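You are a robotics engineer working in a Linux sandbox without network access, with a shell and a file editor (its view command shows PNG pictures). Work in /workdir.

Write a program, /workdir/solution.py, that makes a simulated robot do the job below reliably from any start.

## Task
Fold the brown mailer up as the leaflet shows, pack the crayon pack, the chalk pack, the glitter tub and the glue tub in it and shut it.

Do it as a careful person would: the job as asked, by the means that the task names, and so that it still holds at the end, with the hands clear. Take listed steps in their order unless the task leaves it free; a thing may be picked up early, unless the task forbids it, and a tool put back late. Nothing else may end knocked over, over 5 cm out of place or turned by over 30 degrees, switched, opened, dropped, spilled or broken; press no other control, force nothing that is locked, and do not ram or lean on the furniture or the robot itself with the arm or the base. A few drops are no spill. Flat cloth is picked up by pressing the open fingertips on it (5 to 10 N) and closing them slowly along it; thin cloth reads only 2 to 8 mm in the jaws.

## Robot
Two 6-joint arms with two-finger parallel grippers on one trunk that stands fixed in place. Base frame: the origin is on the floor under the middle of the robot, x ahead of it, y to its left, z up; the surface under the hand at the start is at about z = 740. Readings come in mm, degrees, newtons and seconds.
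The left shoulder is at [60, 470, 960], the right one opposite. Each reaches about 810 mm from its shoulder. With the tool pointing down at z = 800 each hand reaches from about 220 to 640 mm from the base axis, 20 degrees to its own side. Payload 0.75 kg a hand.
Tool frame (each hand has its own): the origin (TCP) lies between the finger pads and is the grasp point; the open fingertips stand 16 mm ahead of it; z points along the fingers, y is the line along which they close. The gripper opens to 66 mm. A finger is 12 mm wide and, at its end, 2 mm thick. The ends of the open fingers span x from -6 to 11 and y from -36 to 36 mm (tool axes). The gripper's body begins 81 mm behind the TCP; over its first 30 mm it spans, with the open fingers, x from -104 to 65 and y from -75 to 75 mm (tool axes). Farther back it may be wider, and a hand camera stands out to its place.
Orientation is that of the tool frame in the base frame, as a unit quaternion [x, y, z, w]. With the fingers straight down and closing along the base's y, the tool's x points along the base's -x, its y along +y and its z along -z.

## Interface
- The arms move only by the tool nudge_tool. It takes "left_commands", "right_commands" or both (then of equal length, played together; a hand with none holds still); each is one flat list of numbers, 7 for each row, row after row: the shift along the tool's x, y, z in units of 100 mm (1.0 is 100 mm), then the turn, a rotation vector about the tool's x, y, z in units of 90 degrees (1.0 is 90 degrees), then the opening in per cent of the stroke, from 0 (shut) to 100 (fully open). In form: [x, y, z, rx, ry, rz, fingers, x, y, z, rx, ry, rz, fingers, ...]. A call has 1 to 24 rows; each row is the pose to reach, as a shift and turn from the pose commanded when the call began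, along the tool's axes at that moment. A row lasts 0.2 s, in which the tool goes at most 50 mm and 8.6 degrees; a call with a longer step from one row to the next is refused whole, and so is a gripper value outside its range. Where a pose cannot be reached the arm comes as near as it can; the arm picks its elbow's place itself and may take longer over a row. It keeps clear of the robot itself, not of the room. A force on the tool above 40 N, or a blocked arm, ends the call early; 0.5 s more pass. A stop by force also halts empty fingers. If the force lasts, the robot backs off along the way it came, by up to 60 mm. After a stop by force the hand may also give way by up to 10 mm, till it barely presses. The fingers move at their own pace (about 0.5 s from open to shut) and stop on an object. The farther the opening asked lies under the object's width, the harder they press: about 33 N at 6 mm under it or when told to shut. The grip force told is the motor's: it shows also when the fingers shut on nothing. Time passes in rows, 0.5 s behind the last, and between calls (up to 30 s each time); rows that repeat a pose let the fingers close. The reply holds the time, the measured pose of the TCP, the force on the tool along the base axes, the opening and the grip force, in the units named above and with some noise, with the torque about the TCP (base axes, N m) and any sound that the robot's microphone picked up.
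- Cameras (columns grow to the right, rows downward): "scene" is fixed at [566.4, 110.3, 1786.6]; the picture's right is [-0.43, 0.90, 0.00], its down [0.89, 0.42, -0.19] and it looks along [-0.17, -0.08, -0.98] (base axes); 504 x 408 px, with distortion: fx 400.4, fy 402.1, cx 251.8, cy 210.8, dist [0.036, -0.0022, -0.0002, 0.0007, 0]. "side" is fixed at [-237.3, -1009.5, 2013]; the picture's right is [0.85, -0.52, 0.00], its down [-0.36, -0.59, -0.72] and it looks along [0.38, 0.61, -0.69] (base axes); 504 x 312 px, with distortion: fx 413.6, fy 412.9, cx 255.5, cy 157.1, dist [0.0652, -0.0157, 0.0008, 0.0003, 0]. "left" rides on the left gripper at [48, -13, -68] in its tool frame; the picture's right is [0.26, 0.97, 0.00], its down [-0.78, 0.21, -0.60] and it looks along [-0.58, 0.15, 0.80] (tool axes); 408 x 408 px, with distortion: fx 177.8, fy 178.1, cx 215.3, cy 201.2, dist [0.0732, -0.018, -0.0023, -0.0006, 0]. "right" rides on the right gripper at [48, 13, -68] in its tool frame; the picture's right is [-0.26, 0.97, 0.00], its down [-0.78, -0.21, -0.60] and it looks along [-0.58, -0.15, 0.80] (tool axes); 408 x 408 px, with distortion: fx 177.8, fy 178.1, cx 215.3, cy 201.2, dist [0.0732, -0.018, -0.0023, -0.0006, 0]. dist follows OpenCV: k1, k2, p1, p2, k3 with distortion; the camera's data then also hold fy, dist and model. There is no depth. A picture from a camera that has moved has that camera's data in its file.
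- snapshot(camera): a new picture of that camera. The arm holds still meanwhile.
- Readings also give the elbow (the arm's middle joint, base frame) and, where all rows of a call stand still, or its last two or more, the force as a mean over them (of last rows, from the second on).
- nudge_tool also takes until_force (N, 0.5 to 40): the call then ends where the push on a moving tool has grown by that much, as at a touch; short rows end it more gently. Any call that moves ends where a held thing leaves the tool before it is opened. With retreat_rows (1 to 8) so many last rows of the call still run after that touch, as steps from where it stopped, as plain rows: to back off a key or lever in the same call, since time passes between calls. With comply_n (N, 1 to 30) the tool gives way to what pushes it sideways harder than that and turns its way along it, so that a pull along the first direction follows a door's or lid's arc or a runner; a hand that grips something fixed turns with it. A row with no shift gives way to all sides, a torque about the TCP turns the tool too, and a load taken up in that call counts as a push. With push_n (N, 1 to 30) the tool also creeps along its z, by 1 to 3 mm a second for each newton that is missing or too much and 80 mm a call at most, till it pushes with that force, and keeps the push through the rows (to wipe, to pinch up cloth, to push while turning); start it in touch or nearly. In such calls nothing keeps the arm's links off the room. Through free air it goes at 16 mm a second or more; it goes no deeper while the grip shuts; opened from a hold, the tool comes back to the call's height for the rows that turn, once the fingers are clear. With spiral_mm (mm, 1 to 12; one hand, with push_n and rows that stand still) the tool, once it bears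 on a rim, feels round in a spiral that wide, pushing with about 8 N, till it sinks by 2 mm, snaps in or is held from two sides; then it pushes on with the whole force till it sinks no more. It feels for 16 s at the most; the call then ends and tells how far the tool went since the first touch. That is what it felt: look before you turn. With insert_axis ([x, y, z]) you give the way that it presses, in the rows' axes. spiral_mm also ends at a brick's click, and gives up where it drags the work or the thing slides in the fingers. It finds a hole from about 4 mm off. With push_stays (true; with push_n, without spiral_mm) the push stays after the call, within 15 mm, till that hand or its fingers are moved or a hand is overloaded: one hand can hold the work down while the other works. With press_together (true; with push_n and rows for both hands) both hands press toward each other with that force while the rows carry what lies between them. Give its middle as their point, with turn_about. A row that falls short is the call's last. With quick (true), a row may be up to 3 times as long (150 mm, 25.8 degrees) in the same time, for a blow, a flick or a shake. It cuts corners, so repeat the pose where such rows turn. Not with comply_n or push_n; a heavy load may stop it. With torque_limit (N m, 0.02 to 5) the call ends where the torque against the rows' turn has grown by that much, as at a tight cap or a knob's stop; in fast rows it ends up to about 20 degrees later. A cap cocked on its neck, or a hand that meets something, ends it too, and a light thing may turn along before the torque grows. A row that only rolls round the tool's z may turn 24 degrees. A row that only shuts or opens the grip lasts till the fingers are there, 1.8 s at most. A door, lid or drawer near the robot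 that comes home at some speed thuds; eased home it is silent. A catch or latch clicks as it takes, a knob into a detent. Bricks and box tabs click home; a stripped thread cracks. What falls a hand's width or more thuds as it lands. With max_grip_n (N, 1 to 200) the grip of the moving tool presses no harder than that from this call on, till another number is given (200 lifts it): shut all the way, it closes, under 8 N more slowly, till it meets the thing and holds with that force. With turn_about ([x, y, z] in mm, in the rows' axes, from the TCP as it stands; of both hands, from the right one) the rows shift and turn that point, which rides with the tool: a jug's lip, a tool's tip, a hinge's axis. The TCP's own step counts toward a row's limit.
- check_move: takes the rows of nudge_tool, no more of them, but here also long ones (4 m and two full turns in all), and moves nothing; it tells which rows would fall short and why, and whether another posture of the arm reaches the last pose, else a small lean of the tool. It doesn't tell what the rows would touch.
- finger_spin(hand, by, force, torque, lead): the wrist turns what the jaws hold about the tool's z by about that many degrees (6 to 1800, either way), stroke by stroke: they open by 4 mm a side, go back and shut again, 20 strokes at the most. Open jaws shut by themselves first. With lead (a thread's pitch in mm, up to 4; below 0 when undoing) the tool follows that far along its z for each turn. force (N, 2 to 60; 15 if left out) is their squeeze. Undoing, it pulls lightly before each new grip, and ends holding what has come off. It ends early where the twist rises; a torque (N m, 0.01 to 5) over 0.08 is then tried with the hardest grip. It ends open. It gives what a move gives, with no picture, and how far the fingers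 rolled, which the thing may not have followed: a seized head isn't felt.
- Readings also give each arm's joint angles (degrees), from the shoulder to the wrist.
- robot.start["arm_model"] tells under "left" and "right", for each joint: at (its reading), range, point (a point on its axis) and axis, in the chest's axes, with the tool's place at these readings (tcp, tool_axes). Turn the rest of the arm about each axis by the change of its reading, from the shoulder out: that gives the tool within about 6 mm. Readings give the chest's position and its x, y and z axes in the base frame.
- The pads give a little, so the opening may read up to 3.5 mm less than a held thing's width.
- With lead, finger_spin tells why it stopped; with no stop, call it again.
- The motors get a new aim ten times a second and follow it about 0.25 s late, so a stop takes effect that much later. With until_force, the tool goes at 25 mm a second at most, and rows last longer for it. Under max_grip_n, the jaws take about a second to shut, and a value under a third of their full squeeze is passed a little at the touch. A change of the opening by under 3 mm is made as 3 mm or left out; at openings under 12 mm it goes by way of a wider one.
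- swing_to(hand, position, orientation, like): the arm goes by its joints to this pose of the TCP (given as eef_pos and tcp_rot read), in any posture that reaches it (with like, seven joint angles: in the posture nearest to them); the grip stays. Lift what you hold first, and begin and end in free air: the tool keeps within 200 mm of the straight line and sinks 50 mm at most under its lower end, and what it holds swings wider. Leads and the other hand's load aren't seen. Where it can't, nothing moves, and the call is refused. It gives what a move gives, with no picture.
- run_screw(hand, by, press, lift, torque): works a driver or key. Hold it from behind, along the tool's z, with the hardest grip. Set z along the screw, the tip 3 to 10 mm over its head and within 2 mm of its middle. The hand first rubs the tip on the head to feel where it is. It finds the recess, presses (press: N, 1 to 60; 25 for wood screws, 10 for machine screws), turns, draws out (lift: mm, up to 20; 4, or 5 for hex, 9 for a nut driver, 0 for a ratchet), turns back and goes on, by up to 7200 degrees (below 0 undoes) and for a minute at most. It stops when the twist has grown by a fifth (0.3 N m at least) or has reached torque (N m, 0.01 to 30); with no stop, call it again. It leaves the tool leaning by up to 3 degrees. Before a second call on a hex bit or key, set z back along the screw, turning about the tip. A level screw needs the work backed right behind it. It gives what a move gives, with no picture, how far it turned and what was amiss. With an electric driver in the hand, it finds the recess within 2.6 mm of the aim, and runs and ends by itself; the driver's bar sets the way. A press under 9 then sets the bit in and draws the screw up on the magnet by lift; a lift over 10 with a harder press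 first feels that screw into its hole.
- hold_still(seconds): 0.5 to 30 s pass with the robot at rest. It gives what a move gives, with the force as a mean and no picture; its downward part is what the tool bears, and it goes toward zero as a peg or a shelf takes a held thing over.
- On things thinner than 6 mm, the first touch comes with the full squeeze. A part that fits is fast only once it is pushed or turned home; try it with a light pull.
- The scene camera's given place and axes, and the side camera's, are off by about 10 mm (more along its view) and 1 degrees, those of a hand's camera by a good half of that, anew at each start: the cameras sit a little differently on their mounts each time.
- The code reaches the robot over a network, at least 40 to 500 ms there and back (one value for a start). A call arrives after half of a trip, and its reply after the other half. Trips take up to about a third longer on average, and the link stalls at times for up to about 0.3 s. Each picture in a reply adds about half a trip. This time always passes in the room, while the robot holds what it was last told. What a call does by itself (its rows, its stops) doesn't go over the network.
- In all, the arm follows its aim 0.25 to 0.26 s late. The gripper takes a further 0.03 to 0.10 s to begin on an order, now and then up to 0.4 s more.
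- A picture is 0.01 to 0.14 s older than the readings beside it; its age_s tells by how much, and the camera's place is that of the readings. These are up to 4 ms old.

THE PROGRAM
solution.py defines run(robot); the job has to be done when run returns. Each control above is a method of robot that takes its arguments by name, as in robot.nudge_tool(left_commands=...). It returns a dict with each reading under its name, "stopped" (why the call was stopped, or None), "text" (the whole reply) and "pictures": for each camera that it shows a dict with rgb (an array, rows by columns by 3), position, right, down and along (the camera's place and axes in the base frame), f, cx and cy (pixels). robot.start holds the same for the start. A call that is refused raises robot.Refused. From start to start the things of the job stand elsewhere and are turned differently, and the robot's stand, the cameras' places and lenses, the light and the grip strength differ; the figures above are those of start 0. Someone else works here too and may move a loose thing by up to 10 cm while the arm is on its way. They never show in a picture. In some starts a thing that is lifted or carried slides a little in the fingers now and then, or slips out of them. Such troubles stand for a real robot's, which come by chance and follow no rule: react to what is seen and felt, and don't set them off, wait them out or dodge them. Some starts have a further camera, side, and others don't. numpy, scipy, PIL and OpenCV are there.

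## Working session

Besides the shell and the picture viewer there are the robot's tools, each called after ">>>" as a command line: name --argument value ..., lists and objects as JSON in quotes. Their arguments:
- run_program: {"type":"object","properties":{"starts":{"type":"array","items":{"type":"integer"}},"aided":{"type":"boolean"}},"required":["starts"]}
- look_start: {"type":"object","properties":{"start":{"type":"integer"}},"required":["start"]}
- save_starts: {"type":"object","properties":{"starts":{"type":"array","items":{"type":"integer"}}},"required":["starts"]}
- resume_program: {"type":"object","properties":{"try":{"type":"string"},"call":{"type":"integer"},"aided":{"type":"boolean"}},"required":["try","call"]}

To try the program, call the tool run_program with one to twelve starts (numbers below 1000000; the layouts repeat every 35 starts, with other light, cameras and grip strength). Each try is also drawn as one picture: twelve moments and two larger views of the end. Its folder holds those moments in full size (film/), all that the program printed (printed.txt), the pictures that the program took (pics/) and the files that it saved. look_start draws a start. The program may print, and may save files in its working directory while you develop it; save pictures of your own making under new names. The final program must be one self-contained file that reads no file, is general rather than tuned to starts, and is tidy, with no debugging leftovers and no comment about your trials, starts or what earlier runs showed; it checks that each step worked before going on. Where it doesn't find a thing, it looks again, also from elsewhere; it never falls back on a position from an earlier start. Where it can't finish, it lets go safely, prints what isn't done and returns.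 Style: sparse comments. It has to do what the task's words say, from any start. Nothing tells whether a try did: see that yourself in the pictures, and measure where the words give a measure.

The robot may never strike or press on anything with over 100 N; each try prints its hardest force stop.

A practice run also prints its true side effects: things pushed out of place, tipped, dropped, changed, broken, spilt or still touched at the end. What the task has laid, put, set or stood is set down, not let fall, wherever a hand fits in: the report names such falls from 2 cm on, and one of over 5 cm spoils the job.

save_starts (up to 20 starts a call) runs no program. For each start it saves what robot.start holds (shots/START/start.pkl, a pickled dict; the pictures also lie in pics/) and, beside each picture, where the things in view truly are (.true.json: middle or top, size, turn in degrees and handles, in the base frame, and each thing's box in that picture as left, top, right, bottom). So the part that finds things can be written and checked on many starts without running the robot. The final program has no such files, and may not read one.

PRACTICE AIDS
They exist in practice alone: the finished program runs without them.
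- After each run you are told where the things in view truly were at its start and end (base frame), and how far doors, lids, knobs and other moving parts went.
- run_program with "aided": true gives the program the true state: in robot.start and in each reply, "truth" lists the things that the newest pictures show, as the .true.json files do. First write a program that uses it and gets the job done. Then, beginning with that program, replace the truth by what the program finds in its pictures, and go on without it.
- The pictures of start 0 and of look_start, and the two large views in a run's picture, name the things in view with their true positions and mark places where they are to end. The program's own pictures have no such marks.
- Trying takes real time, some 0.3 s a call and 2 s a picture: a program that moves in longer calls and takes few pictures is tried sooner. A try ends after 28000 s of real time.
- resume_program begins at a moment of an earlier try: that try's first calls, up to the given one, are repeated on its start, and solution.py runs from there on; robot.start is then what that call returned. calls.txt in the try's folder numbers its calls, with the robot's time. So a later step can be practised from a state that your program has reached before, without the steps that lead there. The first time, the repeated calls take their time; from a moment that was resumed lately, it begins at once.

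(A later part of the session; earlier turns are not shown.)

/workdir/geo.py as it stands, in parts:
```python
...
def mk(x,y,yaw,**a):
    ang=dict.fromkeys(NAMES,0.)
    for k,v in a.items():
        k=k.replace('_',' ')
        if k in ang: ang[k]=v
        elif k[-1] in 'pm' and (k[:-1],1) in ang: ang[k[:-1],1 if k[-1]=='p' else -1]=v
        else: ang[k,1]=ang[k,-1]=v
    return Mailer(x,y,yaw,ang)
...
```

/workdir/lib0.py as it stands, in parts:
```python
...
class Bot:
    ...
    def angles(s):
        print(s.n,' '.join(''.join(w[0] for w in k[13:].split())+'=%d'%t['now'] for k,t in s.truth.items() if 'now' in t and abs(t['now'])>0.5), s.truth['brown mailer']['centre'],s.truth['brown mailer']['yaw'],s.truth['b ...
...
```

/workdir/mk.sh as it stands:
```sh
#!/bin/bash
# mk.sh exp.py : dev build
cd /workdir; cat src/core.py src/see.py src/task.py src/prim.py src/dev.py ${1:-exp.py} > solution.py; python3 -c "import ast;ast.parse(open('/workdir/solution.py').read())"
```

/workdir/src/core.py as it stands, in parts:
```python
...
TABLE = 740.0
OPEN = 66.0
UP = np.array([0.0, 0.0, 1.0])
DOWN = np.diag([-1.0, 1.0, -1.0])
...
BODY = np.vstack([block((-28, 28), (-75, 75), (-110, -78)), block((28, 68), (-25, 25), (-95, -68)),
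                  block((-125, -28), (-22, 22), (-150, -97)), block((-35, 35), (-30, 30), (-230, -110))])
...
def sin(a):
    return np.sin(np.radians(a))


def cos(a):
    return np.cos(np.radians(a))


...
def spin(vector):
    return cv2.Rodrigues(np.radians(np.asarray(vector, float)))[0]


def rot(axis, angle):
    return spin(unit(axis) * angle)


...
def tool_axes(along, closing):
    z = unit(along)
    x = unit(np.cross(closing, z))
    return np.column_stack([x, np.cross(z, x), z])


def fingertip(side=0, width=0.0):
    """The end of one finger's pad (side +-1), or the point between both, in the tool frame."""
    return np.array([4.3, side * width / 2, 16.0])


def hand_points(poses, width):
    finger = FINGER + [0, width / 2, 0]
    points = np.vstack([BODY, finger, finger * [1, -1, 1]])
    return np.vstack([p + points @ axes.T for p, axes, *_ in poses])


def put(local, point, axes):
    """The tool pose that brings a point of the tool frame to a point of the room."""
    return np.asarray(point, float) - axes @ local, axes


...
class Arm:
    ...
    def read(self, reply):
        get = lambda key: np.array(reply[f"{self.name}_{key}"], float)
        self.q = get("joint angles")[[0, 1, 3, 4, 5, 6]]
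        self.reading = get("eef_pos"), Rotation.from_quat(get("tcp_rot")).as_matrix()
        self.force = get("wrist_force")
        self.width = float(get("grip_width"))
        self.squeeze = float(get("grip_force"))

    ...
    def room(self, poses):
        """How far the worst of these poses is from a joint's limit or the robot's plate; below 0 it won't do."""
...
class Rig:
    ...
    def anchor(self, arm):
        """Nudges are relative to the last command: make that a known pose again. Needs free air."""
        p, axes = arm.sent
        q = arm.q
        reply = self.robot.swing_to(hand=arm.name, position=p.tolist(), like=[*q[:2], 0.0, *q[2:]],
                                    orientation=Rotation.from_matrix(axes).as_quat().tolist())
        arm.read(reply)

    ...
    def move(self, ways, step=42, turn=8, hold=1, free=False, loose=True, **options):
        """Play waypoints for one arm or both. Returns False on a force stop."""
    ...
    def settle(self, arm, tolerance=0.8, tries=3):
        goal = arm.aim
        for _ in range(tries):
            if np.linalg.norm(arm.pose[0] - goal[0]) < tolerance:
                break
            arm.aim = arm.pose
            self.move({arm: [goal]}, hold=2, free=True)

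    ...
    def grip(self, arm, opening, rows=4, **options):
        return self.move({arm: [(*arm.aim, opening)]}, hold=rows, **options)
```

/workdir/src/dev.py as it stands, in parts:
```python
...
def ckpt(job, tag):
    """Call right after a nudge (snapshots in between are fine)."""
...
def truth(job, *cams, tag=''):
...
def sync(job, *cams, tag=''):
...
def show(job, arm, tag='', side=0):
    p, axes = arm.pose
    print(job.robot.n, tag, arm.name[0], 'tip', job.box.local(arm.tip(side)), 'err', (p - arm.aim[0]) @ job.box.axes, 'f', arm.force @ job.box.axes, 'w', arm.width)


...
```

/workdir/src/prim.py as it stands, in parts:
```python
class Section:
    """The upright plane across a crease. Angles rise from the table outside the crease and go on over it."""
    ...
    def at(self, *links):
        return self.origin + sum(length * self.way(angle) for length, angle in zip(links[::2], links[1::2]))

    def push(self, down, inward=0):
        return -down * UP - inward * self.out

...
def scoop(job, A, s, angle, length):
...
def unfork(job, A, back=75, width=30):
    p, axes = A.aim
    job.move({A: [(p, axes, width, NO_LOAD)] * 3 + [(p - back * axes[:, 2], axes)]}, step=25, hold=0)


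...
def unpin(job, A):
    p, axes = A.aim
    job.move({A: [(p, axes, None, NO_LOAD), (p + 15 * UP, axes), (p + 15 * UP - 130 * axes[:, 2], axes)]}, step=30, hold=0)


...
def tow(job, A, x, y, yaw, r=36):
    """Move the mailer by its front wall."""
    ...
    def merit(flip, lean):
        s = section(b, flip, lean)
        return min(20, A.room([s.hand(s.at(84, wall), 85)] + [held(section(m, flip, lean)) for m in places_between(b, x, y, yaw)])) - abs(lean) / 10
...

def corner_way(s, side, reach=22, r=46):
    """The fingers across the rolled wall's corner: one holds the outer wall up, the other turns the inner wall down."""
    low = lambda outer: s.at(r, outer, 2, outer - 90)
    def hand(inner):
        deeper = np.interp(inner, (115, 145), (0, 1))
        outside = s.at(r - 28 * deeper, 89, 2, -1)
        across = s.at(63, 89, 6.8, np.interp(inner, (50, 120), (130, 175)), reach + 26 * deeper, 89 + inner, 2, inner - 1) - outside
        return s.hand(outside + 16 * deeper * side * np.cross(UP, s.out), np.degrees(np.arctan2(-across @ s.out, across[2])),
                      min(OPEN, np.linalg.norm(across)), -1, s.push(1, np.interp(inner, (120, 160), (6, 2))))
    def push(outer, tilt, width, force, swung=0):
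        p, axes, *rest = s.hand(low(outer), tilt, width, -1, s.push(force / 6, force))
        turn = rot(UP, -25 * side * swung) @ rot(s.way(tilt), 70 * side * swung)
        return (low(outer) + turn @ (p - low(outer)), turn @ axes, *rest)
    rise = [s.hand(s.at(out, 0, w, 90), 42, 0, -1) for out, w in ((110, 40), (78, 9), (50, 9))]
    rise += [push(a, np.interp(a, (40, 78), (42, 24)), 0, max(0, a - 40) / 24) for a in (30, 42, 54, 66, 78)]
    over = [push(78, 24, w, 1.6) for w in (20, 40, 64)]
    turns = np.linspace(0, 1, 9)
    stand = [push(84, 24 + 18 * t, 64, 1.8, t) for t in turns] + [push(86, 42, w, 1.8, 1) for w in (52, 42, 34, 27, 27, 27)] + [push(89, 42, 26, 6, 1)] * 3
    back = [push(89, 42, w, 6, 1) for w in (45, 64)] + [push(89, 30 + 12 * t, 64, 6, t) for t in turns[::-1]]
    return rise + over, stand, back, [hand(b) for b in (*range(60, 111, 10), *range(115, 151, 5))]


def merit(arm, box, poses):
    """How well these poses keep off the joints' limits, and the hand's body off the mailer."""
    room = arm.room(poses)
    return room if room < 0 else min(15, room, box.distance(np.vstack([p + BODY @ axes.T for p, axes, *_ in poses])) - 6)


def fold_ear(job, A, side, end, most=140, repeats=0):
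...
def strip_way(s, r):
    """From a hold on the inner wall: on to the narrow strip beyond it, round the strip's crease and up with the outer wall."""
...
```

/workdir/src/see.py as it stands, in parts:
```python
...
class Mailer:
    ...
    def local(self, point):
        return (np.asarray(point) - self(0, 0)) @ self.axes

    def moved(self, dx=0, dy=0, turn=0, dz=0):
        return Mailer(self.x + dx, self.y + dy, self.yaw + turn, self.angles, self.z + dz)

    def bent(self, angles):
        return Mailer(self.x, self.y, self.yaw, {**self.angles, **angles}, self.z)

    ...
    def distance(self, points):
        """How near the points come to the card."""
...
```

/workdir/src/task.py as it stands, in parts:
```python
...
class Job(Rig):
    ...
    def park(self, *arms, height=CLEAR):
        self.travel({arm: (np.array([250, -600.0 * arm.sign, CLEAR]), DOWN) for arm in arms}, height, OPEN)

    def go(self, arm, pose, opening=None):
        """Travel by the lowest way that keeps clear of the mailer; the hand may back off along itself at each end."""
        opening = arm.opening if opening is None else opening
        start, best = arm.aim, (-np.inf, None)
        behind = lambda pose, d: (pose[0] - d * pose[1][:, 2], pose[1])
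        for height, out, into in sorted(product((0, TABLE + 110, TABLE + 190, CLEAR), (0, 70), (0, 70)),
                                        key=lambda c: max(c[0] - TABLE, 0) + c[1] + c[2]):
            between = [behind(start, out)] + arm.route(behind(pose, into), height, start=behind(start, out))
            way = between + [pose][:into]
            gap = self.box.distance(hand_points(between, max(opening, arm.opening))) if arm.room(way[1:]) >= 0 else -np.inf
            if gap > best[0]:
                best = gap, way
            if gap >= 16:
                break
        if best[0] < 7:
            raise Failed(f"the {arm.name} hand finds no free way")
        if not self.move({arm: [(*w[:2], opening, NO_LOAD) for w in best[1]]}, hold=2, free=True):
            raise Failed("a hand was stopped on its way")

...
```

```bash
cd /workdir; cat > exp.py <<'E'
def experiment(job, tag):
    L, R = job.arms
    sync(job, 'scene'); job.box = job.box.moved(-2, -2, -0.3)
    s = Section(job.box, 103.3, -27, (1, 0), -1)
    def hand(a, reach, down):
        tip = s.at(63, 90, 6.8, 180, reach, 270 - a, 1.5, 180 - a)
        width = (s.at(1.5, 0) - tip) @ s.out
        return s.hand(tip, 97, width, 1, s.push(down, 2))
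    for part in ([hand(40, 48, 3), hand(38, 54, 4), hand(30, 55, 5)], [hand(24, 56, 5), hand(18, 56, 4)], [hand(12, 56, 0)], [hand(7, 56, 0)], [hand(2.5, 56, 0)]):
        job.move({L: part}, step=4, hold=2, max_grip_n=200); show(job, L, '%.0f %.1f' % (L.squeeze, L.opening), s.flip); truth(job, 'left', 'right')
    ckpt(job, 'pinched')
    job.grip(L, 0); show(job, L, '%.0f' % L.squeeze, s.flip); truth(job, 'left', 'right')
    for w in (14, 18):
        job.grip(L, w); show(job, L, '%.0f' % L.squeeze, s.flip); truth(job, 'left', 'right')
    unfork(job, L, 90, 30)
    sync(job, 'left', 'right', 'scene', tag='set'); ckpt(job, 'rolled')
E
./mk.sh
```

```text
(no output)
```

>>> resume_program --try "066_start27" --call 276 --aided true

```text
start 27: the program ran to its end; ended at 573 s after 31 calls; force stops 0; side effects: kit box left back ear is still touched; kit box left side is still touched; picture: runs/067_start27/film.png
truly, at the start (base frame, mm): brown mailer middle [369.0, 146.0, 741.0], turned -89.0 degrees; crayon pack middle [561.0, -310.0, 753.0], turned -171.0 degrees; brown mailer inside top [373.0, 146.0, 743.0], turned -89.0 degrees; chalk pack middle [481.0, -317.0, 753.0], turned -176.0 degrees; glitter tub middle [551.0, -210.0, 756.0], turned -174.0 degrees; glue tub middle [472.0, -218.0, 756.0], turned -174.0 degrees; brown mailer right outer wall middle [371.0, 11.0, 741.0], turned to 0.0 degrees (shut 90.0, open 0.0); brown mailer right wall top middle [372.0, -23.0, 741.0], turned to 0.0 degrees (shut 90.0, open 0.0); brown mailer right front ear middle [280.0, 17.0, 741.0], turned to -0.0 degrees (shut 90.0, open 0.0); brown mailer right inner wall middle [373.0, -58.0, 741.0], turned to 0.0 degrees (shut 90.0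, open 0.0); brown mailer right back ear middle [463.0, 21.0, 741.0], turned to 0.0 degrees (shut 90.0, open 0.0); brown mailer front wall middle [276.0, 145.0, 741.0], turned to 0.0 degrees (shut 90.0, open 0.0); brown mailer back wall middle [462.0, 148.0, 741.0], turned to -0.0 degrees (shut 90.0, open 0.0); brown mailer right lid wing middle [556.0, 34.0, 741.0], turned to 0.0 degrees (shut 90.0, open 0.0); brown mailer lid middle [553.0, 150.0, 741.0], turned to -0.0 degrees (shut 90.0, open 0.0); brown mailer left outer wall middle [366.0, 281.0, 741.0], turned to 0.0 degrees (shut 90.0, open 0.0)
truly, at the end (base frame, mm): brown mailer middle [387.0, 196.0, 741.0], turned 83.0 degrees; crayon pack middle [561.0, -310.0, 753.0], turned -171.0 degrees; brown mailer inside top [383.0, 197.0, 743.0], turned 83.0 degrees; chalk pack middle [481.0, -317.0, 753.0], turned -176.0 degrees; glitter tub middle [551.0, -210.0, 756.0], turned -174.0 degrees; glue tub middle [472.0, -218.0, 756.0], turned -174.0 degrees; brown mailer left back ear middle [308.0, 78.0, 772.0], turned to 3.3 degrees (shut 90.0, open 0.0); brown mailer left outer wall middle [370.0, 62.0, 741.0], turned to -0.0 degrees (shut 90.0, open 0.0); brown mailer left wall top middle [365.0, 28.0, 742.0], turned to 0.9 degrees (shut 90.0, open 0.0); brown mailer right wall top middle [399.0, 296.0, 805.0], turned to 77.4 degrees (shut 90.0, open 0.0); brown mailer left inner wall middle [361.0, -5.0, 751.0], turned to 16.4 degrees (shut 90.0, open 0.0); brown mailer right front ear middle [437.0, 291.0, 775.0], turned to 89.5 degrees (shut 90.0, open 0.0); brown mailer right inner wall middle [399.0, 292.0, 775.0], turned to 101.8 degrees (shut 90.0, open 0.0); brown mailer right lid wing middle [336.0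, 319.0, 865.0], turned to 0.6 degrees (shut 90.0, open 0.0); brown mailer right outer wall middle [400.0, 299.0, 773.0], turned to 89.6 degrees (shut 90.0, open 0.0); brown mailer left front ear middle [435.0, 62.0, 771.0], turned to -1.0 degrees (shut 90.0, open 0.0)
truly, parts that move: brown mailer right outer wall turns from 90 (shut) to 0 (open) degrees: 0 at the start, 0 to 90.4 on the way, 89.6 at the end; brown mailer right wall top turns from 90 (shut) to 0 (open) degrees: 0 at the start, 0 to 95.3 on the way, 77.4 at the end; brown mailer right front ear turns from 90 (shut) to 0 (open) degrees: -0 at the start, -0 to 90 on the way, 89.5 at the end; brown mailer right inner wall turns from 90 (shut) to 0 (open) degrees: 0 at the start, 0 to 105.2 on the way, 101.8 at the end; brown mailer right back ear turns from 90 (shut) to 0 (open) degrees: 0 at the start, 0 to 90 on the way, 89.5 at the end; brown mailer front wall turns from 90 (shut) to 0 (open) degrees: 0 at the start, 0 to 85.5 on the way, 85.5 at the end; brown mailer back wall turns from 90 (shut) to 0 (open) degrees: -0 at the start, -0 to 81.6 on the way, 81.6 at the end; brown mailer right lid wing turns from 90 (shut) to 0 (open) degrees: 0 at the start, 0 to 0.6 on the way, 0.6 at the end
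resumed astride gap 0.6
277  row=90 rwt=90 rfe=90 riw=52 rbe=90 fw=84 liw=16 lwt=1 lbe=6 | [385.0, 210.0, 741.0] 83.0 0
278 1 37.1 l tip [ 62.8 -27.8  21.2] err [-4.7 -0.7  3.4] f [-1.  -3.4  5.2] w 37.1
280  row=89 rwt=94 rfe=89 riw=56 rbe=89 fw=85 liw=16 lwt=1 lbe=4 | [386.0, 199.0, 741.0] 83.0 0
281 8 27.0 l tip [ 70.8 -27.9  16.9] err [-7.3 -0.7  5. ] f [0.6 1.1 6.4] w 26.1
283  row=90 rwt=95 rfe=90 riw=66 rbe=90 fw=86 liw=16 lwt=1 lbe=3 | [385.0, 198.0, 741.0] 83.0 0
284 9 21.4 l tip [ 74.  -28.8  17.2] err [-8.5 -1.6  7.2] f [-4.1 -7.7  0.1] w 22.9
286  row=90 rwt=85 rfe=90 riw=80 rbe=90 liw=16 lwt=1 lfe=-1 lbe=3 | [386.0, 197.0, 741.0] 83.0 0
STOP 287 stopped in row 3 (left hand): the held thing left the tool; the commanded pose is now the measured one
287 8 16.6 l tip [ 80.3 -30.2  17.8] err [-8.5 -2.9  8.6] f [-0.  -0.6  0.6] w 14.9
289  row=90 rwt=71 rfe=90 riw=103 rbe=90 liw=16 lwt=1 lfe=-1 lbe=3 | [386.0, 196.0, 741.0] 83.0 0
STOP 290 stopped in row 3 (left hand): the held thing left the tool; the commanded pose is now the measured one
290 0 12.2 l tip [ 84.  -29.9  17.9] err [-8.4 -2.7  9.3] f [-1.3 -3.8 -0.5] w 12.1
292  row=90 rwt=75 rfe=90 riw=104 rbe=90 liw=16 lwt=1 lfe=-1 lbe=3 | [387.0, 196.0, 741.0] 83.0 0
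CKPT pinched call 293 t 562
294 33 l tip [ 85.5 -30.1  17.9] err [-8.5 -2.8  9.1] f [-3.1 -6.4  4.3] w 8.8
296  row=90 rwt=75 rfe=90 riw=105 rbe=90 liw=16 lwt=1 lfe=-1 lbe=3 | [387.0, 196.0, 741.0] 83.0 0
297 0 l tip [ 82.9 -30.   17.6] err [-8.5 -2.7  9.1] f [-0.5 -3.1  0.7] w 13.9
299  row=90 rwt=77 rfe=90 riw=102 rbe=90 liw=16 lwt=1 lfe=-1 lbe=3 | [387.0, 196.0, 741.0] 83.0 0
300 0 l tip [ 81.  -30.   17.4] err [-8.5 -2.7  9.1] f [-0.9 -0.7 -0.5] w 17.8
302  row=90 rwt=77 rfe=90 riw=102 rbe=90 liw=16 lwt=1 lfe=-1 lbe=3 | [387.0, 196.0, 741.0] 83.0 0
306 set row=90 rwt=77 rfe=90 riw=102 rlw=1 liw=16 lwt=1 lfe=-1 lbe=3 | [387.0, 196.0, 741.0] 83.0 0
CKPT rolled call 307 t 573
```

```bash
cd /workdir && cp exp.py old/exp_067.py; cat > exp.py <<'E'
def experiment(job, tag):
    L, R = job.arms
    job.anchor(L)
    sync(job, 'scene'); job.box = b = job.box.moved(-2, -2, -0.3)
    axes = max((tool_axes(-UP, b.v * s) for s in (1, -1)), key=lambda a: L.room([(b(98, 0, 80), a)]))
    at = lambda w, f=0: (*put(fingertip(), b(97, -5, w), axes), OPEN, -f * UP)
    job.go(L, at(90), OPEN); job.move({L: [at(72)]}, step=8, hold=2, free=True); job.settle(L)
    for f in (8, 16, 24, 32):
        job.move({L: [at(66), at(66, f)]}, step=3, hold=2); show(job, L, '%d' % f); truth(job, 'left', 'right')
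    job.move({L: [at(66), at(110)]}, hold=1)
    sync(job, 'left', 'right', 'scene', tag='set'); ckpt(job, 'seated')
E
./mk.sh
```

```text
(no output)
```

>>> resume_program --try "067_start27" --call 307 --aided true

```text
start 27: the program ran to its end; ended at 595 s after 15 calls; force stops 1, the hardest at 40 N; side effects: kit box right roll is still touched; kit box left side is still touched; kit box lid is still touched; picture: runs/068_start27/film.png
truly, at the start (base frame, mm): brown mailer middle [369.0, 146.0, 741.0], turned -89.0 degrees; crayon pack middle [561.0, -310.0, 753.0], turned -171.0 degrees; brown mailer inside top [373.0, 146.0, 743.0], turned -89.0 degrees; chalk pack middle [481.0, -317.0, 753.0], turned -176.0 degrees; glitter tub middle [551.0, -210.0, 756.0], turned -174.0 degrees; glue tub middle [472.0, -218.0, 756.0], turned -174.0 degrees; brown mailer right outer wall middle [371.0, 11.0, 741.0], turned to 0.0 degrees (shut 90.0, open 0.0); brown mailer right wall top middle [372.0, -23.0, 741.0], turned to 0.0 degrees (shut 90.0, open 0.0); brown mailer right front ear middle [280.0, 17.0, 741.0], turned to -0.0 degrees (shut 90.0, open 0.0); brown mailer right inner wall middle [373.0, -58.0, 741.0], turned to 0.0 degrees (shut 90.0, open 0.0); brown mailer right back ear middle [463.0, 21.0, 741.0], turned to 0.0 degrees (shut 90.0, open 0.0); brown mailer front wall middle [276.0, 145.0, 741.0], turned to 0.0 degrees (shut 90.0, open 0.0); brown mailer back wall middle [462.0, 148.0, 741.0], turned to -0.0 degrees (shut 90.0, open 0.0); brown mailer right lid wing middle [556.0, 34.0, 741.0], turned to 0.0 degrees (shut 90.0, open 0.0); brown mailer lid middle [553.0, 150.0, 741.0], turned to -0.0 degrees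 (shut 90.0, open 0.0); brown mailer left outer wall middle [366.0, 281.0, 741.0], turned to 0.0 degrees (shut 90.0, open 0.0)
truly, at the end (base frame, mm): brown mailer middle [381.0, 194.0, 742.0], turned 86.0 degrees; crayon pack middle [561.0, -310.0, 753.0], turned -171.0 degrees; brown mailer inside top [377.0, 194.0, 743.0], turned 86.0 degrees; chalk pack middle [481.0, -317.0, 753.0], turned -176.0 degrees; glitter tub middle [551.0, -210.0, 756.0], turned -174.0 degrees; glue tub middle [472.0, -218.0, 756.0], turned -174.0 degrees; brown mailer right wall top middle [388.0, 294.0, 804.0], turned to 91.8 degrees (shut 90.0, open 0.0); brown mailer left back ear middle [311.0, 71.0, 772.0], turned to 3.3 degrees (shut 90.0, open 0.0); brown mailer left outer wall middle [372.0, 59.0, 741.0], turned to -0.0 degrees (shut 90.0, open 0.0); brown mailer right outer wall middle [388.0, 297.0, 773.0], turned to 89.5 degrees (shut 90.0, open 0.0); brown mailer right inner wall middle [388.0, 290.0, 773.0], turned to 87.6 degrees (shut 90.0, open 0.0); brown mailer right front ear middle [423.0, 291.0, 773.0], turned to 89.5 degrees (shut 90.0, open 0.0); brown mailer left wall top middle [370.0, 24.0, 742.0], turned to 0.8 degrees (shut 90.0, open 0.0); brown mailer right back ear middle [352.0, 296.0, 773.0], turned to 89.5 degrees (shut 90.0, open 0.0); brown mailer right lid wing middle [325.0, 313.0, 865.0], turned to 0.6 degrees (shut 90.0, open 0.0); brown mailer left inner wall middle [368.0, -9.0, 751.0], turned to 16.4 degrees (shut 90.0, open 0.0)
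truly, parts that move: brown mailer right outer wall turns from 90 (shut) to 0 (open) degrees: 0 at the start, 0 to 90.4 on the way, 89.5 at the end; brown mailer right wall top turns from 90 (shut) to 0 (open) degrees: 0 at the start, 0 to 95.3 on the way, 91.8 at the end; brown mailer right front ear turns from 90 (shut) to 0 (open) degrees: -0 at the start, -0 to 90 on the way, 89.5 at the end; brown mailer right inner wall turns from 90 (shut) to 0 (open) degrees: 0 at the start, 0 to 105.2 on the way, 87.6 at the end; brown mailer right back ear turns from 90 (shut) to 0 (open) degrees: 0 at the start, 0 to 90 on the way, 89.5 at the end; brown mailer front wall turns from 90 (shut) to 0 (open) degrees: 0 at the start, 0 to 85.5 on the way, 85.5 at the end; brown mailer back wall turns from 90 (shut) to 0 (open) degrees: -0 at the start, -0 to -0 on the way, -0 at the end; brown mailer right lid wing turns from 90 (shut) to 0 (open) degrees: 0 at the start, 0 to 0.6 on the way, 0.6 at the end
resumed rolled gap 0.2
309  row=90 rwt=77 rfe=90 riw=102 rlw=1 liw=16 lwt=1 lfe=-1 lbe=3 | [387.0, 196.0, 741.0] 83.0 0
  TXT 313 heard: click, click
313 8 l tip [95.8 -4.9 65.3] err [-1.2  0.1 -0.7] f [ 0.2 -0.1 14.1] w 65.7
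315  row=90 rwt=84 rfe=90 riw=95 rbe=90 rlw=1 liw=16 lwt=1 lbe=3 | [383.0, 193.0, 741.0] 85.0 0
316 16 l tip [95.8 -4.7 65. ] err [-1.2  0.3 -1. ] f [-2.  -4.7 19.3] w 65.3
318  row=90 rwt=92 rfe=90 riw=89 rbe=90 rlw=1 liw=16 lwt=1 lbe=3 | [382.0, 193.0, 742.0] 86.0 0
319 24 l tip [96.3 -4.5 64.5] err [-0.7  0.5 -1.5] f [-1.9 -5.2 28.3] w 65.3
321  row=90 rwt=92 rfe=90 riw=88 rbe=90 rlw=1 liw=16 lwt=1 lbe=3 | [381.0, 193.0, 742.0] 86.0 0
STOP 322 stopped in row 14 (left hand): the force on the tool passed its limit at 40 N (the readings are from after the
Traceback (most recent call last):
  File "solution.py", line 1241, in run
    experiment(job, tag)
    ~~~~~~~~~~^^^^^^^^^^
  File "solution.py", line 1253, in experiment
    job.move({L: [at(66), at(66, f)]}, step=3, hold=2); show(job, L, '%d' % f); truth(job, 'left', 'right')
    ~~~~~~~~^^^^^^^^^^^^^^^^^^^^^^^^^^^^^^^^^^^^^^^^^^
  File "solution.py", line 1233, in logged_move
    if not ok: raise Failed('force stop')
               ^^^^^^^^^^^^^^^^^^^^^^^^^^
<run_path>.Failed: force stop
```

```bash
cd /workdir; python3 - <<'E'
s=open('src/prim.py').read()
a=s.index("def corner_way"); b=s.index("def merit(arm")
s=s[:a]+'''def roll_way(s, side, clamp):
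    """The fingers across the side wall's corner: one holds the outer wall up, the other turns the inner wall down."""
    low = lambda outer, r=46: s.at(r, outer, 2, outer - 90)
    def push(outer, tilt, width, force, swung=0):
        p, axes, *rest = s.hand(low(outer), tilt, width, -1, s.push(force / 6, force))
        turn = rot(UP, -25 * side * swung) @ rot(s.way(tilt), 70 * side * swung)
        return (low(outer) + turn @ (p - low(outer)), turn @ axes, *rest)
    def astride(inner):
        deeper = np.interp(inner, (115, 142), (0, 1))
        tip = s.at(63, 90, 6.8, np.interp(inner, (50, 120), (130, 178)), 22 + 33 * deeper, 90 + inner, 1.5, inner)
        across = tip - low(89)
        tilt = np.degrees(np.arctan2(-across @ s.out, across[2])) * (1 - deeper) + 97 * deeper
        width = min(OPEN, (low(90) - tip) @ s.out / sin(tilt))
        load = s.push(np.interp(inner, (115, 145, 160, 168), (1, 5, 4, 0)), np.interp(inner, (110, 140), (clamp, 1)))
        return s.hand(tip + 16 * deeper * side * np.cross(UP, s.out), tilt, width, 1, load)
    rise = [s.hand(s.at(out, 0, w, 90), 42, 0, -1) for out, w in ((110, 40), (78, 9), (50, 9))]
    rise += [push(a, np.interp(a, (40, 78), (42, 24)), 0, max(0, a - 40) / 24) for a in (30, 42, 54, 66, 78)]
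    rise += [push(78, 24, w, 1.6) for w in (20, 40, 64)]
    turns = np.linspace(0, 1, 9)
    stand = [push(84, 24 + 18 * t, 64, 1.8, t) for t in turns] + [push(86, 42, w, 1.8, 1) for w in (52, 42, 34, 27, 27, 27)]
    stand += [push(89, 42, w, clamp, 1) for w in (26, 26, 26, 45, 64)] + [push(89, 30 + 12 * t, 64, clamp, t) for t in turns[::-1]]
    down = [astride(b) for b in (*range(60, 111, 10), *range(115, 151, 5), 156, 162, 162, 168, 168, 168, 173, 173, 173, 177.5)]
    return rise, stand if clamp > 3 else [push(88, 30, 64, clamp)], down


def seat(job, A, side):
    b = job.box
    at = lambda axes, w, force=0: (*put(fingertip(), b(97 * side, -30, w), axes), 0, -force * UP)
    axes = max((tool_axes(-UP + lean * b.v, b.v * s) for s in (1, -1) for lean in (0, 0.15)), key=lambda a: merit(A, b, [at(a, 66)]))
    job.go(A, at(axes, 90), 0); job.move({A: [at(axes, 72)]}, step=8, hold=2, free=True); job.settle(A)
    job.move({A: [at(axes, 66), at(axes, 66, 18)]}, step=3, hold=3); show(job, A, 'seat')
    job.move({A: [at(axes, 66), at(axes, 100)]}, hold=0)
    job.box = b.bent({("outer", side): 90, ("top", side): 90, ("inner", side): 90, ("front ear", side): 90, ("back ear", side): 90, "front": 89, "back": 89})


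def hold_side(job, A, side, force=8):
    ways = []
    for flip, lean, tilt in product((1, -1), (0, 15, -15, 25, -25), (90, 84)):
        s = Section(job.box, 100 * side, -12, (side, 0), flip, lean)
        way = [s.hand(s.at(95, 90), tilt, 40), s.hand(s.at(40, 90), tilt, 40), s.hand(s.at(40, 90), tilt, 0, 0, s.push(force))]
        ways.append((merit(A, job.box, way) - abs(lean) / 10 + tilt / 3, len(ways), way))
    score, k, way = max(ways); print('hold', score - 30, k)
    job.go(A, way[0], 40)
    job.move({A: [way[1]]}, step=20, hold=2, free=True); job.settle(A, 1.5)
    job.grip(A, 0, max_grip_n=200); job.move({A: [way[2]]}, hold=0)


def raise_side(job, A, side):
    s3, s1 = (Section(job.box, side * u, 0, (side, 0), -1) for u in (173.1, 103.3))
    r = scoop(job, A, s3, job.box.angles["inner", side], 59.2)
    into, turn, up, ease = strip_way(s1, r)
    job.move({A: into}, step=8, hold=2, free=True); job.settle(A); job.grip(A, 0)
    job.move({A: turn + up + ease}, step=14, hold=0); unfork(job, A, 75, 30)
    job.box = job.box.bent({("outer", side): 46, ("top", side): 41, ("inner", side): 13})


def roll_side(job, A, side, clamp):
    s = Section(job.box, 103.3 * side, -43 if clamp > 3 else -30, (side, 0), -1)
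    rise, stand, down = roll_way(s, side, clamp)
    print('roll room', A.room(rise), A.room(stand), A.room(down))
    job.go(A, rise[0], 0)
    for part in (rise[1:] + stand, down[:7], down[7:]):
        job.move({A: part}, step=6, hold=2, max_grip_n=200); show(job, A, '%.0f' % A.squeeze, s.flip); truth(job, 'left', 'right')
    unfork(job, A, 90, 30)
    job.box = job.box.bent({("outer", side): 90, ("top", side): 80, ("inner", side): 100})


'''+s[b:]
open('src/prim.py','w').write(s)
E
cat > exp.py <<'E'
def experiment(job, tag):
    L, R = job.arms
    job.anchor(L)
    steps = ['rolled', 'at S3', 'A raised']
    todo = lambda name: steps.index(tag) < steps.index(name)
    if todo('at S3'):
        sync(job, 'scene'); seat(job, L, 1)
        unpin(job, R); job.anchor(R); job.park(R, height=0)
        sync(job, 'left', 'scene', tag='seated')
        tow(job, L, 400, 215, -88); job.box = job.box
        sync(job, 'left', 'scene', tag='turned')
        tow(job, L, 400, 150, -88)
        sync(job, 'left', 'scene', tag='moved'); ckpt(job, 'at S3')
    if todo('A raised'):
        hold_side(job, R, 1)
        for end in (-1, 1):
            fold_ear(job, L, -1, end)
        sync(job, 'left', 'scene', tag='ears')
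        raise_side(job, L, -1)
        sync(job, 'left', 'scene', tag='raised'); ckpt(job, 'A raised')
    roll_side(job, L, -1, 2)
    sync(job, 'left', 'scene', tag='rolled')
    seat(job, L, -1)
    sync(job, 'left', 'scene', tag='seated'); ckpt(job, 'A seated')
E
./mk.sh; cat > t.py <<'E'
exec(open('geo.py').read())
for side,box,cl,v in ((1,mk(385,215,85,front=81,back=82),6,-43),(-1,mk(400,150,-88,front=90,back=90),2,-30)):
    s=Section(box,103.3*side,v,(side,0),-1)
    rise,stand,down=roll_way(s,side,cl)
    print(L.room(rise),L.room(stand),L.room(down))
    for p,axes,w,f in down[::2]: print(box.local(p+axes@fingertip(s.flip,w)),box.local(p+axes@fingertip(-s.flip,w)),round(w),round(np.degrees(np.arctan2(-axes[2,2],-axes[:,2]@s.out))))
E
python3 t.py | head -14
```

```text
24.309264800483348 23.568919438387525 34.92279187628793
[ 80.  -43.   81.4] [105.3 -43.   48.5] 42 37
[ 76.  -43.   73.1] [105.3 -43.   48.1] 39 50
[ 74.8 -43.   64. ] [105.3 -43.   47.9] 34 62
[ 76.  -43.   57.2] [105.3 -43.   47.7] 31 72
[ 67.6 -37.1  46.3] [105.3 -37.1  48.7] 38 94
[ 62.6 -31.1  33. ] [105.3 -31.1  40.5] 43 100
[ 63.7 -27.   20.5] [105.3 -27.   25.6] 42 97
[ 72.8 -27.   15.1] [105.3 -27.   19.1] 33 97
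[ 78.1 -27.   12.9] [105.3 -27.   16.2] 27 97
[ 83.6 -27.   11.3] [105.3 -27.   13.9] 22 97
[ 88.3 -27.   10.3] [105.3 -27.   12.4] 17 97
[ 88.3 -27.   10.3] [105.3 -27.   12.4] 17 97
31.65220220812259 41.240424249556554 28.248916252670007
```

>>> resume_program --try "067_start27" --call 307 --aided true

```text
start 27: the program ran to its end; ended at 640 s after 34 calls; force stops 0; side effects: none; picture: runs/069_start27/film.png
truly, at the start (base frame, mm): brown mailer middle [369.0, 146.0, 741.0], turned -89.0 degrees; crayon pack middle [561.0, -310.0, 753.0], turned -171.0 degrees; brown mailer inside top [373.0, 146.0, 743.0], turned -89.0 degrees; chalk pack middle [481.0, -317.0, 753.0], turned -176.0 degrees; glitter tub middle [551.0, -210.0, 756.0], turned -174.0 degrees; glue tub middle [472.0, -218.0, 756.0], turned -174.0 degrees; brown mailer right outer wall middle [371.0, 11.0, 741.0], turned to 0.0 degrees (shut 90.0, open 0.0); brown mailer right wall top middle [372.0, -23.0, 741.0], turned to 0.0 degrees (shut 90.0, open 0.0); brown mailer right front ear middle [280.0, 17.0, 741.0], turned to -0.0 degrees (shut 90.0, open 0.0); brown mailer right inner wall middle [373.0, -58.0, 741.0], turned to 0.0 degrees (shut 90.0, open 0.0); brown mailer right back ear middle [463.0, 21.0, 741.0], turned to 0.0 degrees (shut 90.0, open 0.0); brown mailer front wall middle [276.0, 145.0, 741.0], turned to 0.0 degrees (shut 90.0, open 0.0); brown mailer back wall middle [462.0, 148.0, 741.0], turned to -0.0 degrees (shut 90.0, open 0.0); brown mailer right lid wing middle [556.0, 34.0, 741.0], turned to 0.0 degrees (shut 90.0, open 0.0); brown mailer lid middle [553.0, 150.0, 741.0], turned to -0.0 degrees (shut 90.0, open 0.0); brown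 mailer left outer wall middle [366.0, 281.0, 741.0], turned to 0.0 degrees (shut 90.0, open 0.0)
truly, at the end (base frame, mm): brown mailer middle [398.0, 148.0, 741.0], turned -88.0 degrees; crayon pack middle [561.0, -310.0, 753.0], turned -171.0 degrees; brown mailer inside top [402.0, 149.0, 743.0], turned -88.0 degrees; chalk pack middle [481.0, -317.0, 753.0], turned -176.0 degrees; glitter tub middle [551.0, -210.0, 756.0], turned -174.0 degrees; glue tub middle [472.0, -218.0, 756.0], turned -174.0 degrees; brown mailer front wall middle [336.0, 146.0, 773.0], turned to 88.9 degrees (shut 90.0, open 0.0); brown mailer right lid wing middle [461.0, 35.0, 865.0], turned to 0.6 degrees (shut 90.0, open 0.0); brown mailer lid middle [457.0, 151.0, 864.0], turned to 6.6 degrees (shut 90.0, open 0.0); brown mailer right wall top middle [402.0, 48.0, 805.0], turned to 90.4 degrees (shut 90.0, open 0.0); brown mailer right front ear middle [367.0, 47.0, 772.0], turned to 89.5 degrees (shut 90.0, open 0.0); brown mailer right inner wall middle [402.0, 52.0, 773.0], turned to 89.0 degrees (shut 90.0, open 0.0); brown mailer tuck flap middle [444.0, 150.0, 951.0], turned to 10.5 degrees (shut 90.0, open 0.0); brown mailer back wall middle [460.0, 151.0, 773.0], turned to 88.0 degrees (shut 90.0, open 0.0); brown mailer right outer wall middle [402.0, 45.0, 773.0], turned to 89.6 degrees (shut 90.0, open 0.0); brown mailer left front ear middle [330.0, 273.0, 772.0], turned to -1.0 degrees (shut 90.0, open 0.0)
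truly, parts that move: brown mailer right outer wall turns from 90 (shut) to 0 (open) degrees: 0 at the start, 0 to 89.6 on the way, 89.6 at the end; brown mailer right wall top turns from 90 (shut) to 0 (open) degrees: 0 at the start, 0 to 90.4 on the way, 90.4 at the end; brown mailer right front ear turns from 90 (shut) to 0 (open) degrees: -0 at the start, -0 to 89.5 on the way, 89.5 at the end; brown mailer right inner wall turns from 90 (shut) to 0 (open) degrees: 0 at the start, 0 to 101.8 on the way, 89 at the end; brown mailer right back ear turns from 90 (shut) to 0 (open) degrees: 0 at the start, 0 to 89.5 on the way, 89.5 at the end; brown mailer front wall turns from 90 (shut) to 0 (open) degrees: 0 at the start, 0 to 88.9 on the way, 88.9 at the end; brown mailer back wall turns from 90 (shut) to 0 (open) degrees: -0 at the start, -0 to 88 on the way, 88 at the end; brown mailer right lid wing turns from 90 (shut) to 0 (open) degrees: 0 at the start, 0 to 0.6 on the way, 0.6 at the end
resumed rolled gap 0.2
309  row=90 rwt=77 rfe=90 riw=102 rlw=1 liw=16 lwt=1 lfe=-1 lbe=3 | [387.0, 196.0, 741.0] 83.0 0
  TXT 315 heard: click, click
315 seat l tip [ 96.9 -30.8  64.7] err [-0.1 -0.8 -1.3] f [-0.2 -1.9 21. ] w 0.0
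322 seated row=90 rwt=90 rfe=90 riw=89 rbe=90 fw=88 bw=88 rlw=1 l=7 tf=11 | [391.0, 200.0, 741.0] 84.0 0
tow 20.0 1 0
331 turned row=90 rwt=90 rfe=90 riw=89 rbe=90 fw=88 bw=88 l=7 lfe=-1 tf=10 | [397.0, 210.0, 741.0] -88.0 0
tow 20.0 1 0
338 moved row=90 rwt=90 rfe=90 riw=89 rbe=90 fw=89 bw=88 l=7 lfe=-1 tf=10 | [398.0, 148.0, 741.0] -88.0 0
CKPT at S3 call 339 t 632
hold 10.5 17
  TXT 341 right hand out of reach, approached as far as the arm can: row 13 (row 13: the arm would meet the other arm; short by 25.0 mm and 4.0 degrees)
Traceback (most recent call last):
  File "solution.py", line 1286, in run
    experiment(job, tag)
    ~~~~~~~~~~^^^^^^^^^^
  File "solution.py", line 1304, in experiment
    hold_side(job, R, 1)
    ~~~~~~~~~^^^^^^^^^^^
  File "solution.py", line 1064, in hold_side
    job.go(A, way[0], 40)
    ~~~~~~^^^^^^^^^^^^^^^
  File "solution.py", line 738, in go
    if not self.move({arm: [(*w[:2], opening, NO_LOAD) for w in best[1]]}, hold=2, free=True):
           ~~~~~~~~~^^^^^^^^^^^^^^^^^^^^^^^^^^^^^^^^^^^^^^^^^^^^^^^^^^^^^^^^^^^^^^^^^^^^^^^^^
  File "solution.py", line 1278, in logged_move
    if not ok: raise Failed('force stop')
               ^^^^^^^^^^^^^^^^^^^^^^^^^^
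<run_path>.Failed: force stop
```

```bash
cd /workdir; python3 - <<'E'
s=open('src/task.py').read()
s=s.replace('''    def go(self''','''    def aside(self, arm):
        self.go(arm, (np.array([370, self.box.y - 300 * arm.sign, TABLE + 200]), rot(UP, 25 * arm.sign) @ DOWN))

    def go(self''')
open('src/task.py','w').write(s)
s=open('exp.py').read()
s=s.replace("        hold_side(job, R, 1)","        job.aside(L); hold_side(job, R, 1)")
open('exp.py','w').write(s)
E
./mk.sh
```

```text
(no output)
```

>>> resume_program --try "069_start27" --call 339 --aided true

```text
start 27: the program ran to its end; ended at 662 s after 11 calls; force stops 0; side effects: kit box right side is still touched; kit box right inner is still touched; picture: runs/070_start27/film.png
truly, at the start (base frame, mm): brown mailer middle [369.0, 146.0, 741.0], turned -89.0 degrees; crayon pack middle [561.0, -310.0, 753.0], turned -171.0 degrees; brown mailer inside top [373.0, 146.0, 743.0], turned -89.0 degrees; chalk pack middle [481.0, -317.0, 753.0], turned -176.0 degrees; glitter tub middle [551.0, -210.0, 756.0], turned -174.0 degrees; glue tub middle [472.0, -218.0, 756.0], turned -174.0 degrees; brown mailer right outer wall middle [371.0, 11.0, 741.0], turned to 0.0 degrees (shut 90.0, open 0.0); brown mailer right wall top middle [372.0, -23.0, 741.0], turned to 0.0 degrees (shut 90.0, open 0.0); brown mailer right front ear middle [280.0, 17.0, 741.0], turned to -0.0 degrees (shut 90.0, open 0.0); brown mailer right inner wall middle [373.0, -58.0, 741.0], turned to 0.0 degrees (shut 90.0, open 0.0); brown mailer right back ear middle [463.0, 21.0, 741.0], turned to 0.0 degrees (shut 90.0, open 0.0); brown mailer front wall middle [276.0, 145.0, 741.0], turned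 to 0.0 degrees (shut 90.0, open 0.0); brown mailer back wall middle [462.0, 148.0, 741.0], turned to -0.0 degrees (shut 90.0, open 0.0); brown mailer right lid wing middle [556.0, 34.0, 741.0], turned to 0.0 degrees (shut 90.0, open 0.0); brown mailer lid middle [553.0, 150.0, 741.0], turned to -0.0 degrees (shut 90.0, open 0.0); brown mailer left outer wall middle [366.0, 281.0, 741.0], turned to 0.0 degrees (shut 90.0, open 0.0)
truly, at the end (base frame, mm): brown mailer middle [410.0, 136.0, 743.0], turned -89.0 degrees; crayon pack middle [561.0, -310.0, 753.0], turned -171.0 degrees; brown mailer inside top [414.0, 136.0, 744.0], turned -89.0 degrees; chalk pack middle [481.0, -317.0, 753.0], turned -176.0 degrees; glitter tub middle [551.0, -210.0, 756.0], turned -174.0 degrees; glue tub middle [472.0, -218.0, 756.0], turned -174.0 degrees; brown mailer right wall top middle [411.0, 35.0, 804.0], turned to 94.2 degrees (shut 90.0, open 0.0); brown mailer right outer wall middle [412.0, 32.0, 773.0], turned to 89.6 degrees (shut 90.0, open 0.0); brown mailer right inner wall middle [411.0, 39.0, 773.0], turned to 86.2 degrees (shut 90.0, open 0.0); brown mailer left front ear middle [363.0, 257.0, 774.0], turned to 36.8 degrees (shut 90.0, open 0.0); brown mailer left inner wall middle [407.0, 338.0, 754.0], turned to 20.1 degrees (shut 90.0, open 0.0); brown mailer left wall top middle [408.0, 306.0, 743.0], turned to 0.3 degrees (shut 90.0, open 0.0); brown mailer left outer wall middle [408.0, 271.0, 743.0], turned to -0.9 degrees (shut 90.0, open 0.0); brown mailer right lid wing middle [470.0, 20.0, 865.0], turned to 0.6 degrees (shut 90.0, open 0.0); brown mailer front wall middle [348.0, 135.0, 774.0], turned to 88.9 degrees (shut 90.0, open 0.0); brown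 mailer left back ear middle [469.0, 264.0, 774.0], turned to 3.2 degrees (shut 90.0, open 0.0)
truly, parts that move: brown mailer right outer wall turns from 90 (shut) to 0 (open) degrees: 0 at the start, 0 to 89.6 on the way, 89.6 at the end; brown mailer right wall top turns from 90 (shut) to 0 (open) degrees: 0 at the start, 0 to 94.2 on the way, 94.2 at the end; brown mailer right front ear turns from 90 (shut) to 0 (open) degrees: -0 at the start, -0 to 89.5 on the way, 89.5 at the end; brown mailer right inner wall turns from 90 (shut) to 0 (open) degrees: 0 at the start, 0 to 101.8 on the way, 86.2 at the end; brown mailer right back ear turns from 90 (shut) to 0 (open) degrees: 0 at the start, 0 to 89.5 on the way, 89.5 at the end; brown mailer front wall turns from 90 (shut) to 0 (open) degrees: 0 at the start, 0 to 88.9 on the way, 88.9 at the end; brown mailer back wall turns from 90 (shut) to 0 (open) degrees: -0 at the start, -0 to 88 on the way, 88 at the end; brown mailer right lid wing turns from 90 (shut) to 0 (open) degrees: 0 at the start, 0 to 0.6 on the way, 0.6 at the end
resumed at S3 gap 0.6
hold 10.5 17
ear -1 -1 6 (-1, -10)
ear -1 1 -5 (1, -30)
Traceback (most recent call last):
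  File "solution.py", line 1289, in run
    experiment(job, tag)
    ~~~~~~~~~~^^^^^^^^^^
  File "solution.py", line 1309, in experiment
    fold_ear(job, L, -1, end)
    ~~~~~~~~^^^^^^^^^^^^^^^^^
  File "solution.py", line 1104, in fold_ear
    job.go(A, into[0], 0)
    ~~~~~~^^^^^^^^^^^^^^^
  File "solution.py", line 740, in go
    raise Failed(f"the {arm.name} hand finds no free way")
<run_path>.Failed: the left hand finds no free way
```

```bash
cd /workdir; cat > t.py <<'E'
exec(open('geo.py').read())
def ear_poses(m, side, end, sw, tl, roll, r, h, most=165):
    up, inward = UP, -end*m.v
    way = lambda a: side*m.u*cos(a) + inward*sin(a)
    out=[]
    for a in np.linspace(0,most,9):
        t=a/most; s=np.interp(t,(0,1),sw); k=np.interp(t,(0,1),tl)
        back=(side*m.u*cos(s)+inward*sin(s))*cos(k)+UP*sin(k); across=-side*m.u*sin(s)+inward*cos(s)
        axes=tool_axes(-back,across)@spin([0,0,roll])
        out.append((a,put(fingertip(),m(100*side,61.5*end,1.5)+r*way(a)+h*up-8*way(a+90),axes)))
    return out
for yaw in (-88,):
  box=mk(400,150,yaw,front=89,back=89,lid=8,tuck=12,outerp=90,topp=90,innerp=90,front_earp=90,back_earp=90,innerm=16)
  for end in (1,-1):
    res=[]
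    n='back ear' if end>0 else 'front ear'
    for sw in product((0,20),(30,60,90)):
      for tl in product((40,60,85) if end<0 else (38,48),(45,58,70,85)):
        for roll in (0,90,180,270):
          P=ear_poses(box,-1,end,sw,tl,roll,38,36)
          room=L.room([p for a,p in P])
          if room<8: continue
          body=min(box.bent({(n,-1):a}).distance(p+BODY@ax.T) for a,(p,ax) in P)
          if body<8: continue
          fing=min(box.bent({(n,-1):a}).distance(hand_points([p],0)[len(BODY):]) for a,p in P)
          res.append((round(min(room,body,20)+min(fing,2)*2,1),round(room),round(body),round(fing,1),sw,tl,roll))
    for r in sorted(res)[::-1][:9]: print(yaw,end,r)
E
time python3 t.py
```

```text
real	0m5.536s
user	0m5.538s
sys	0m0.088s
```

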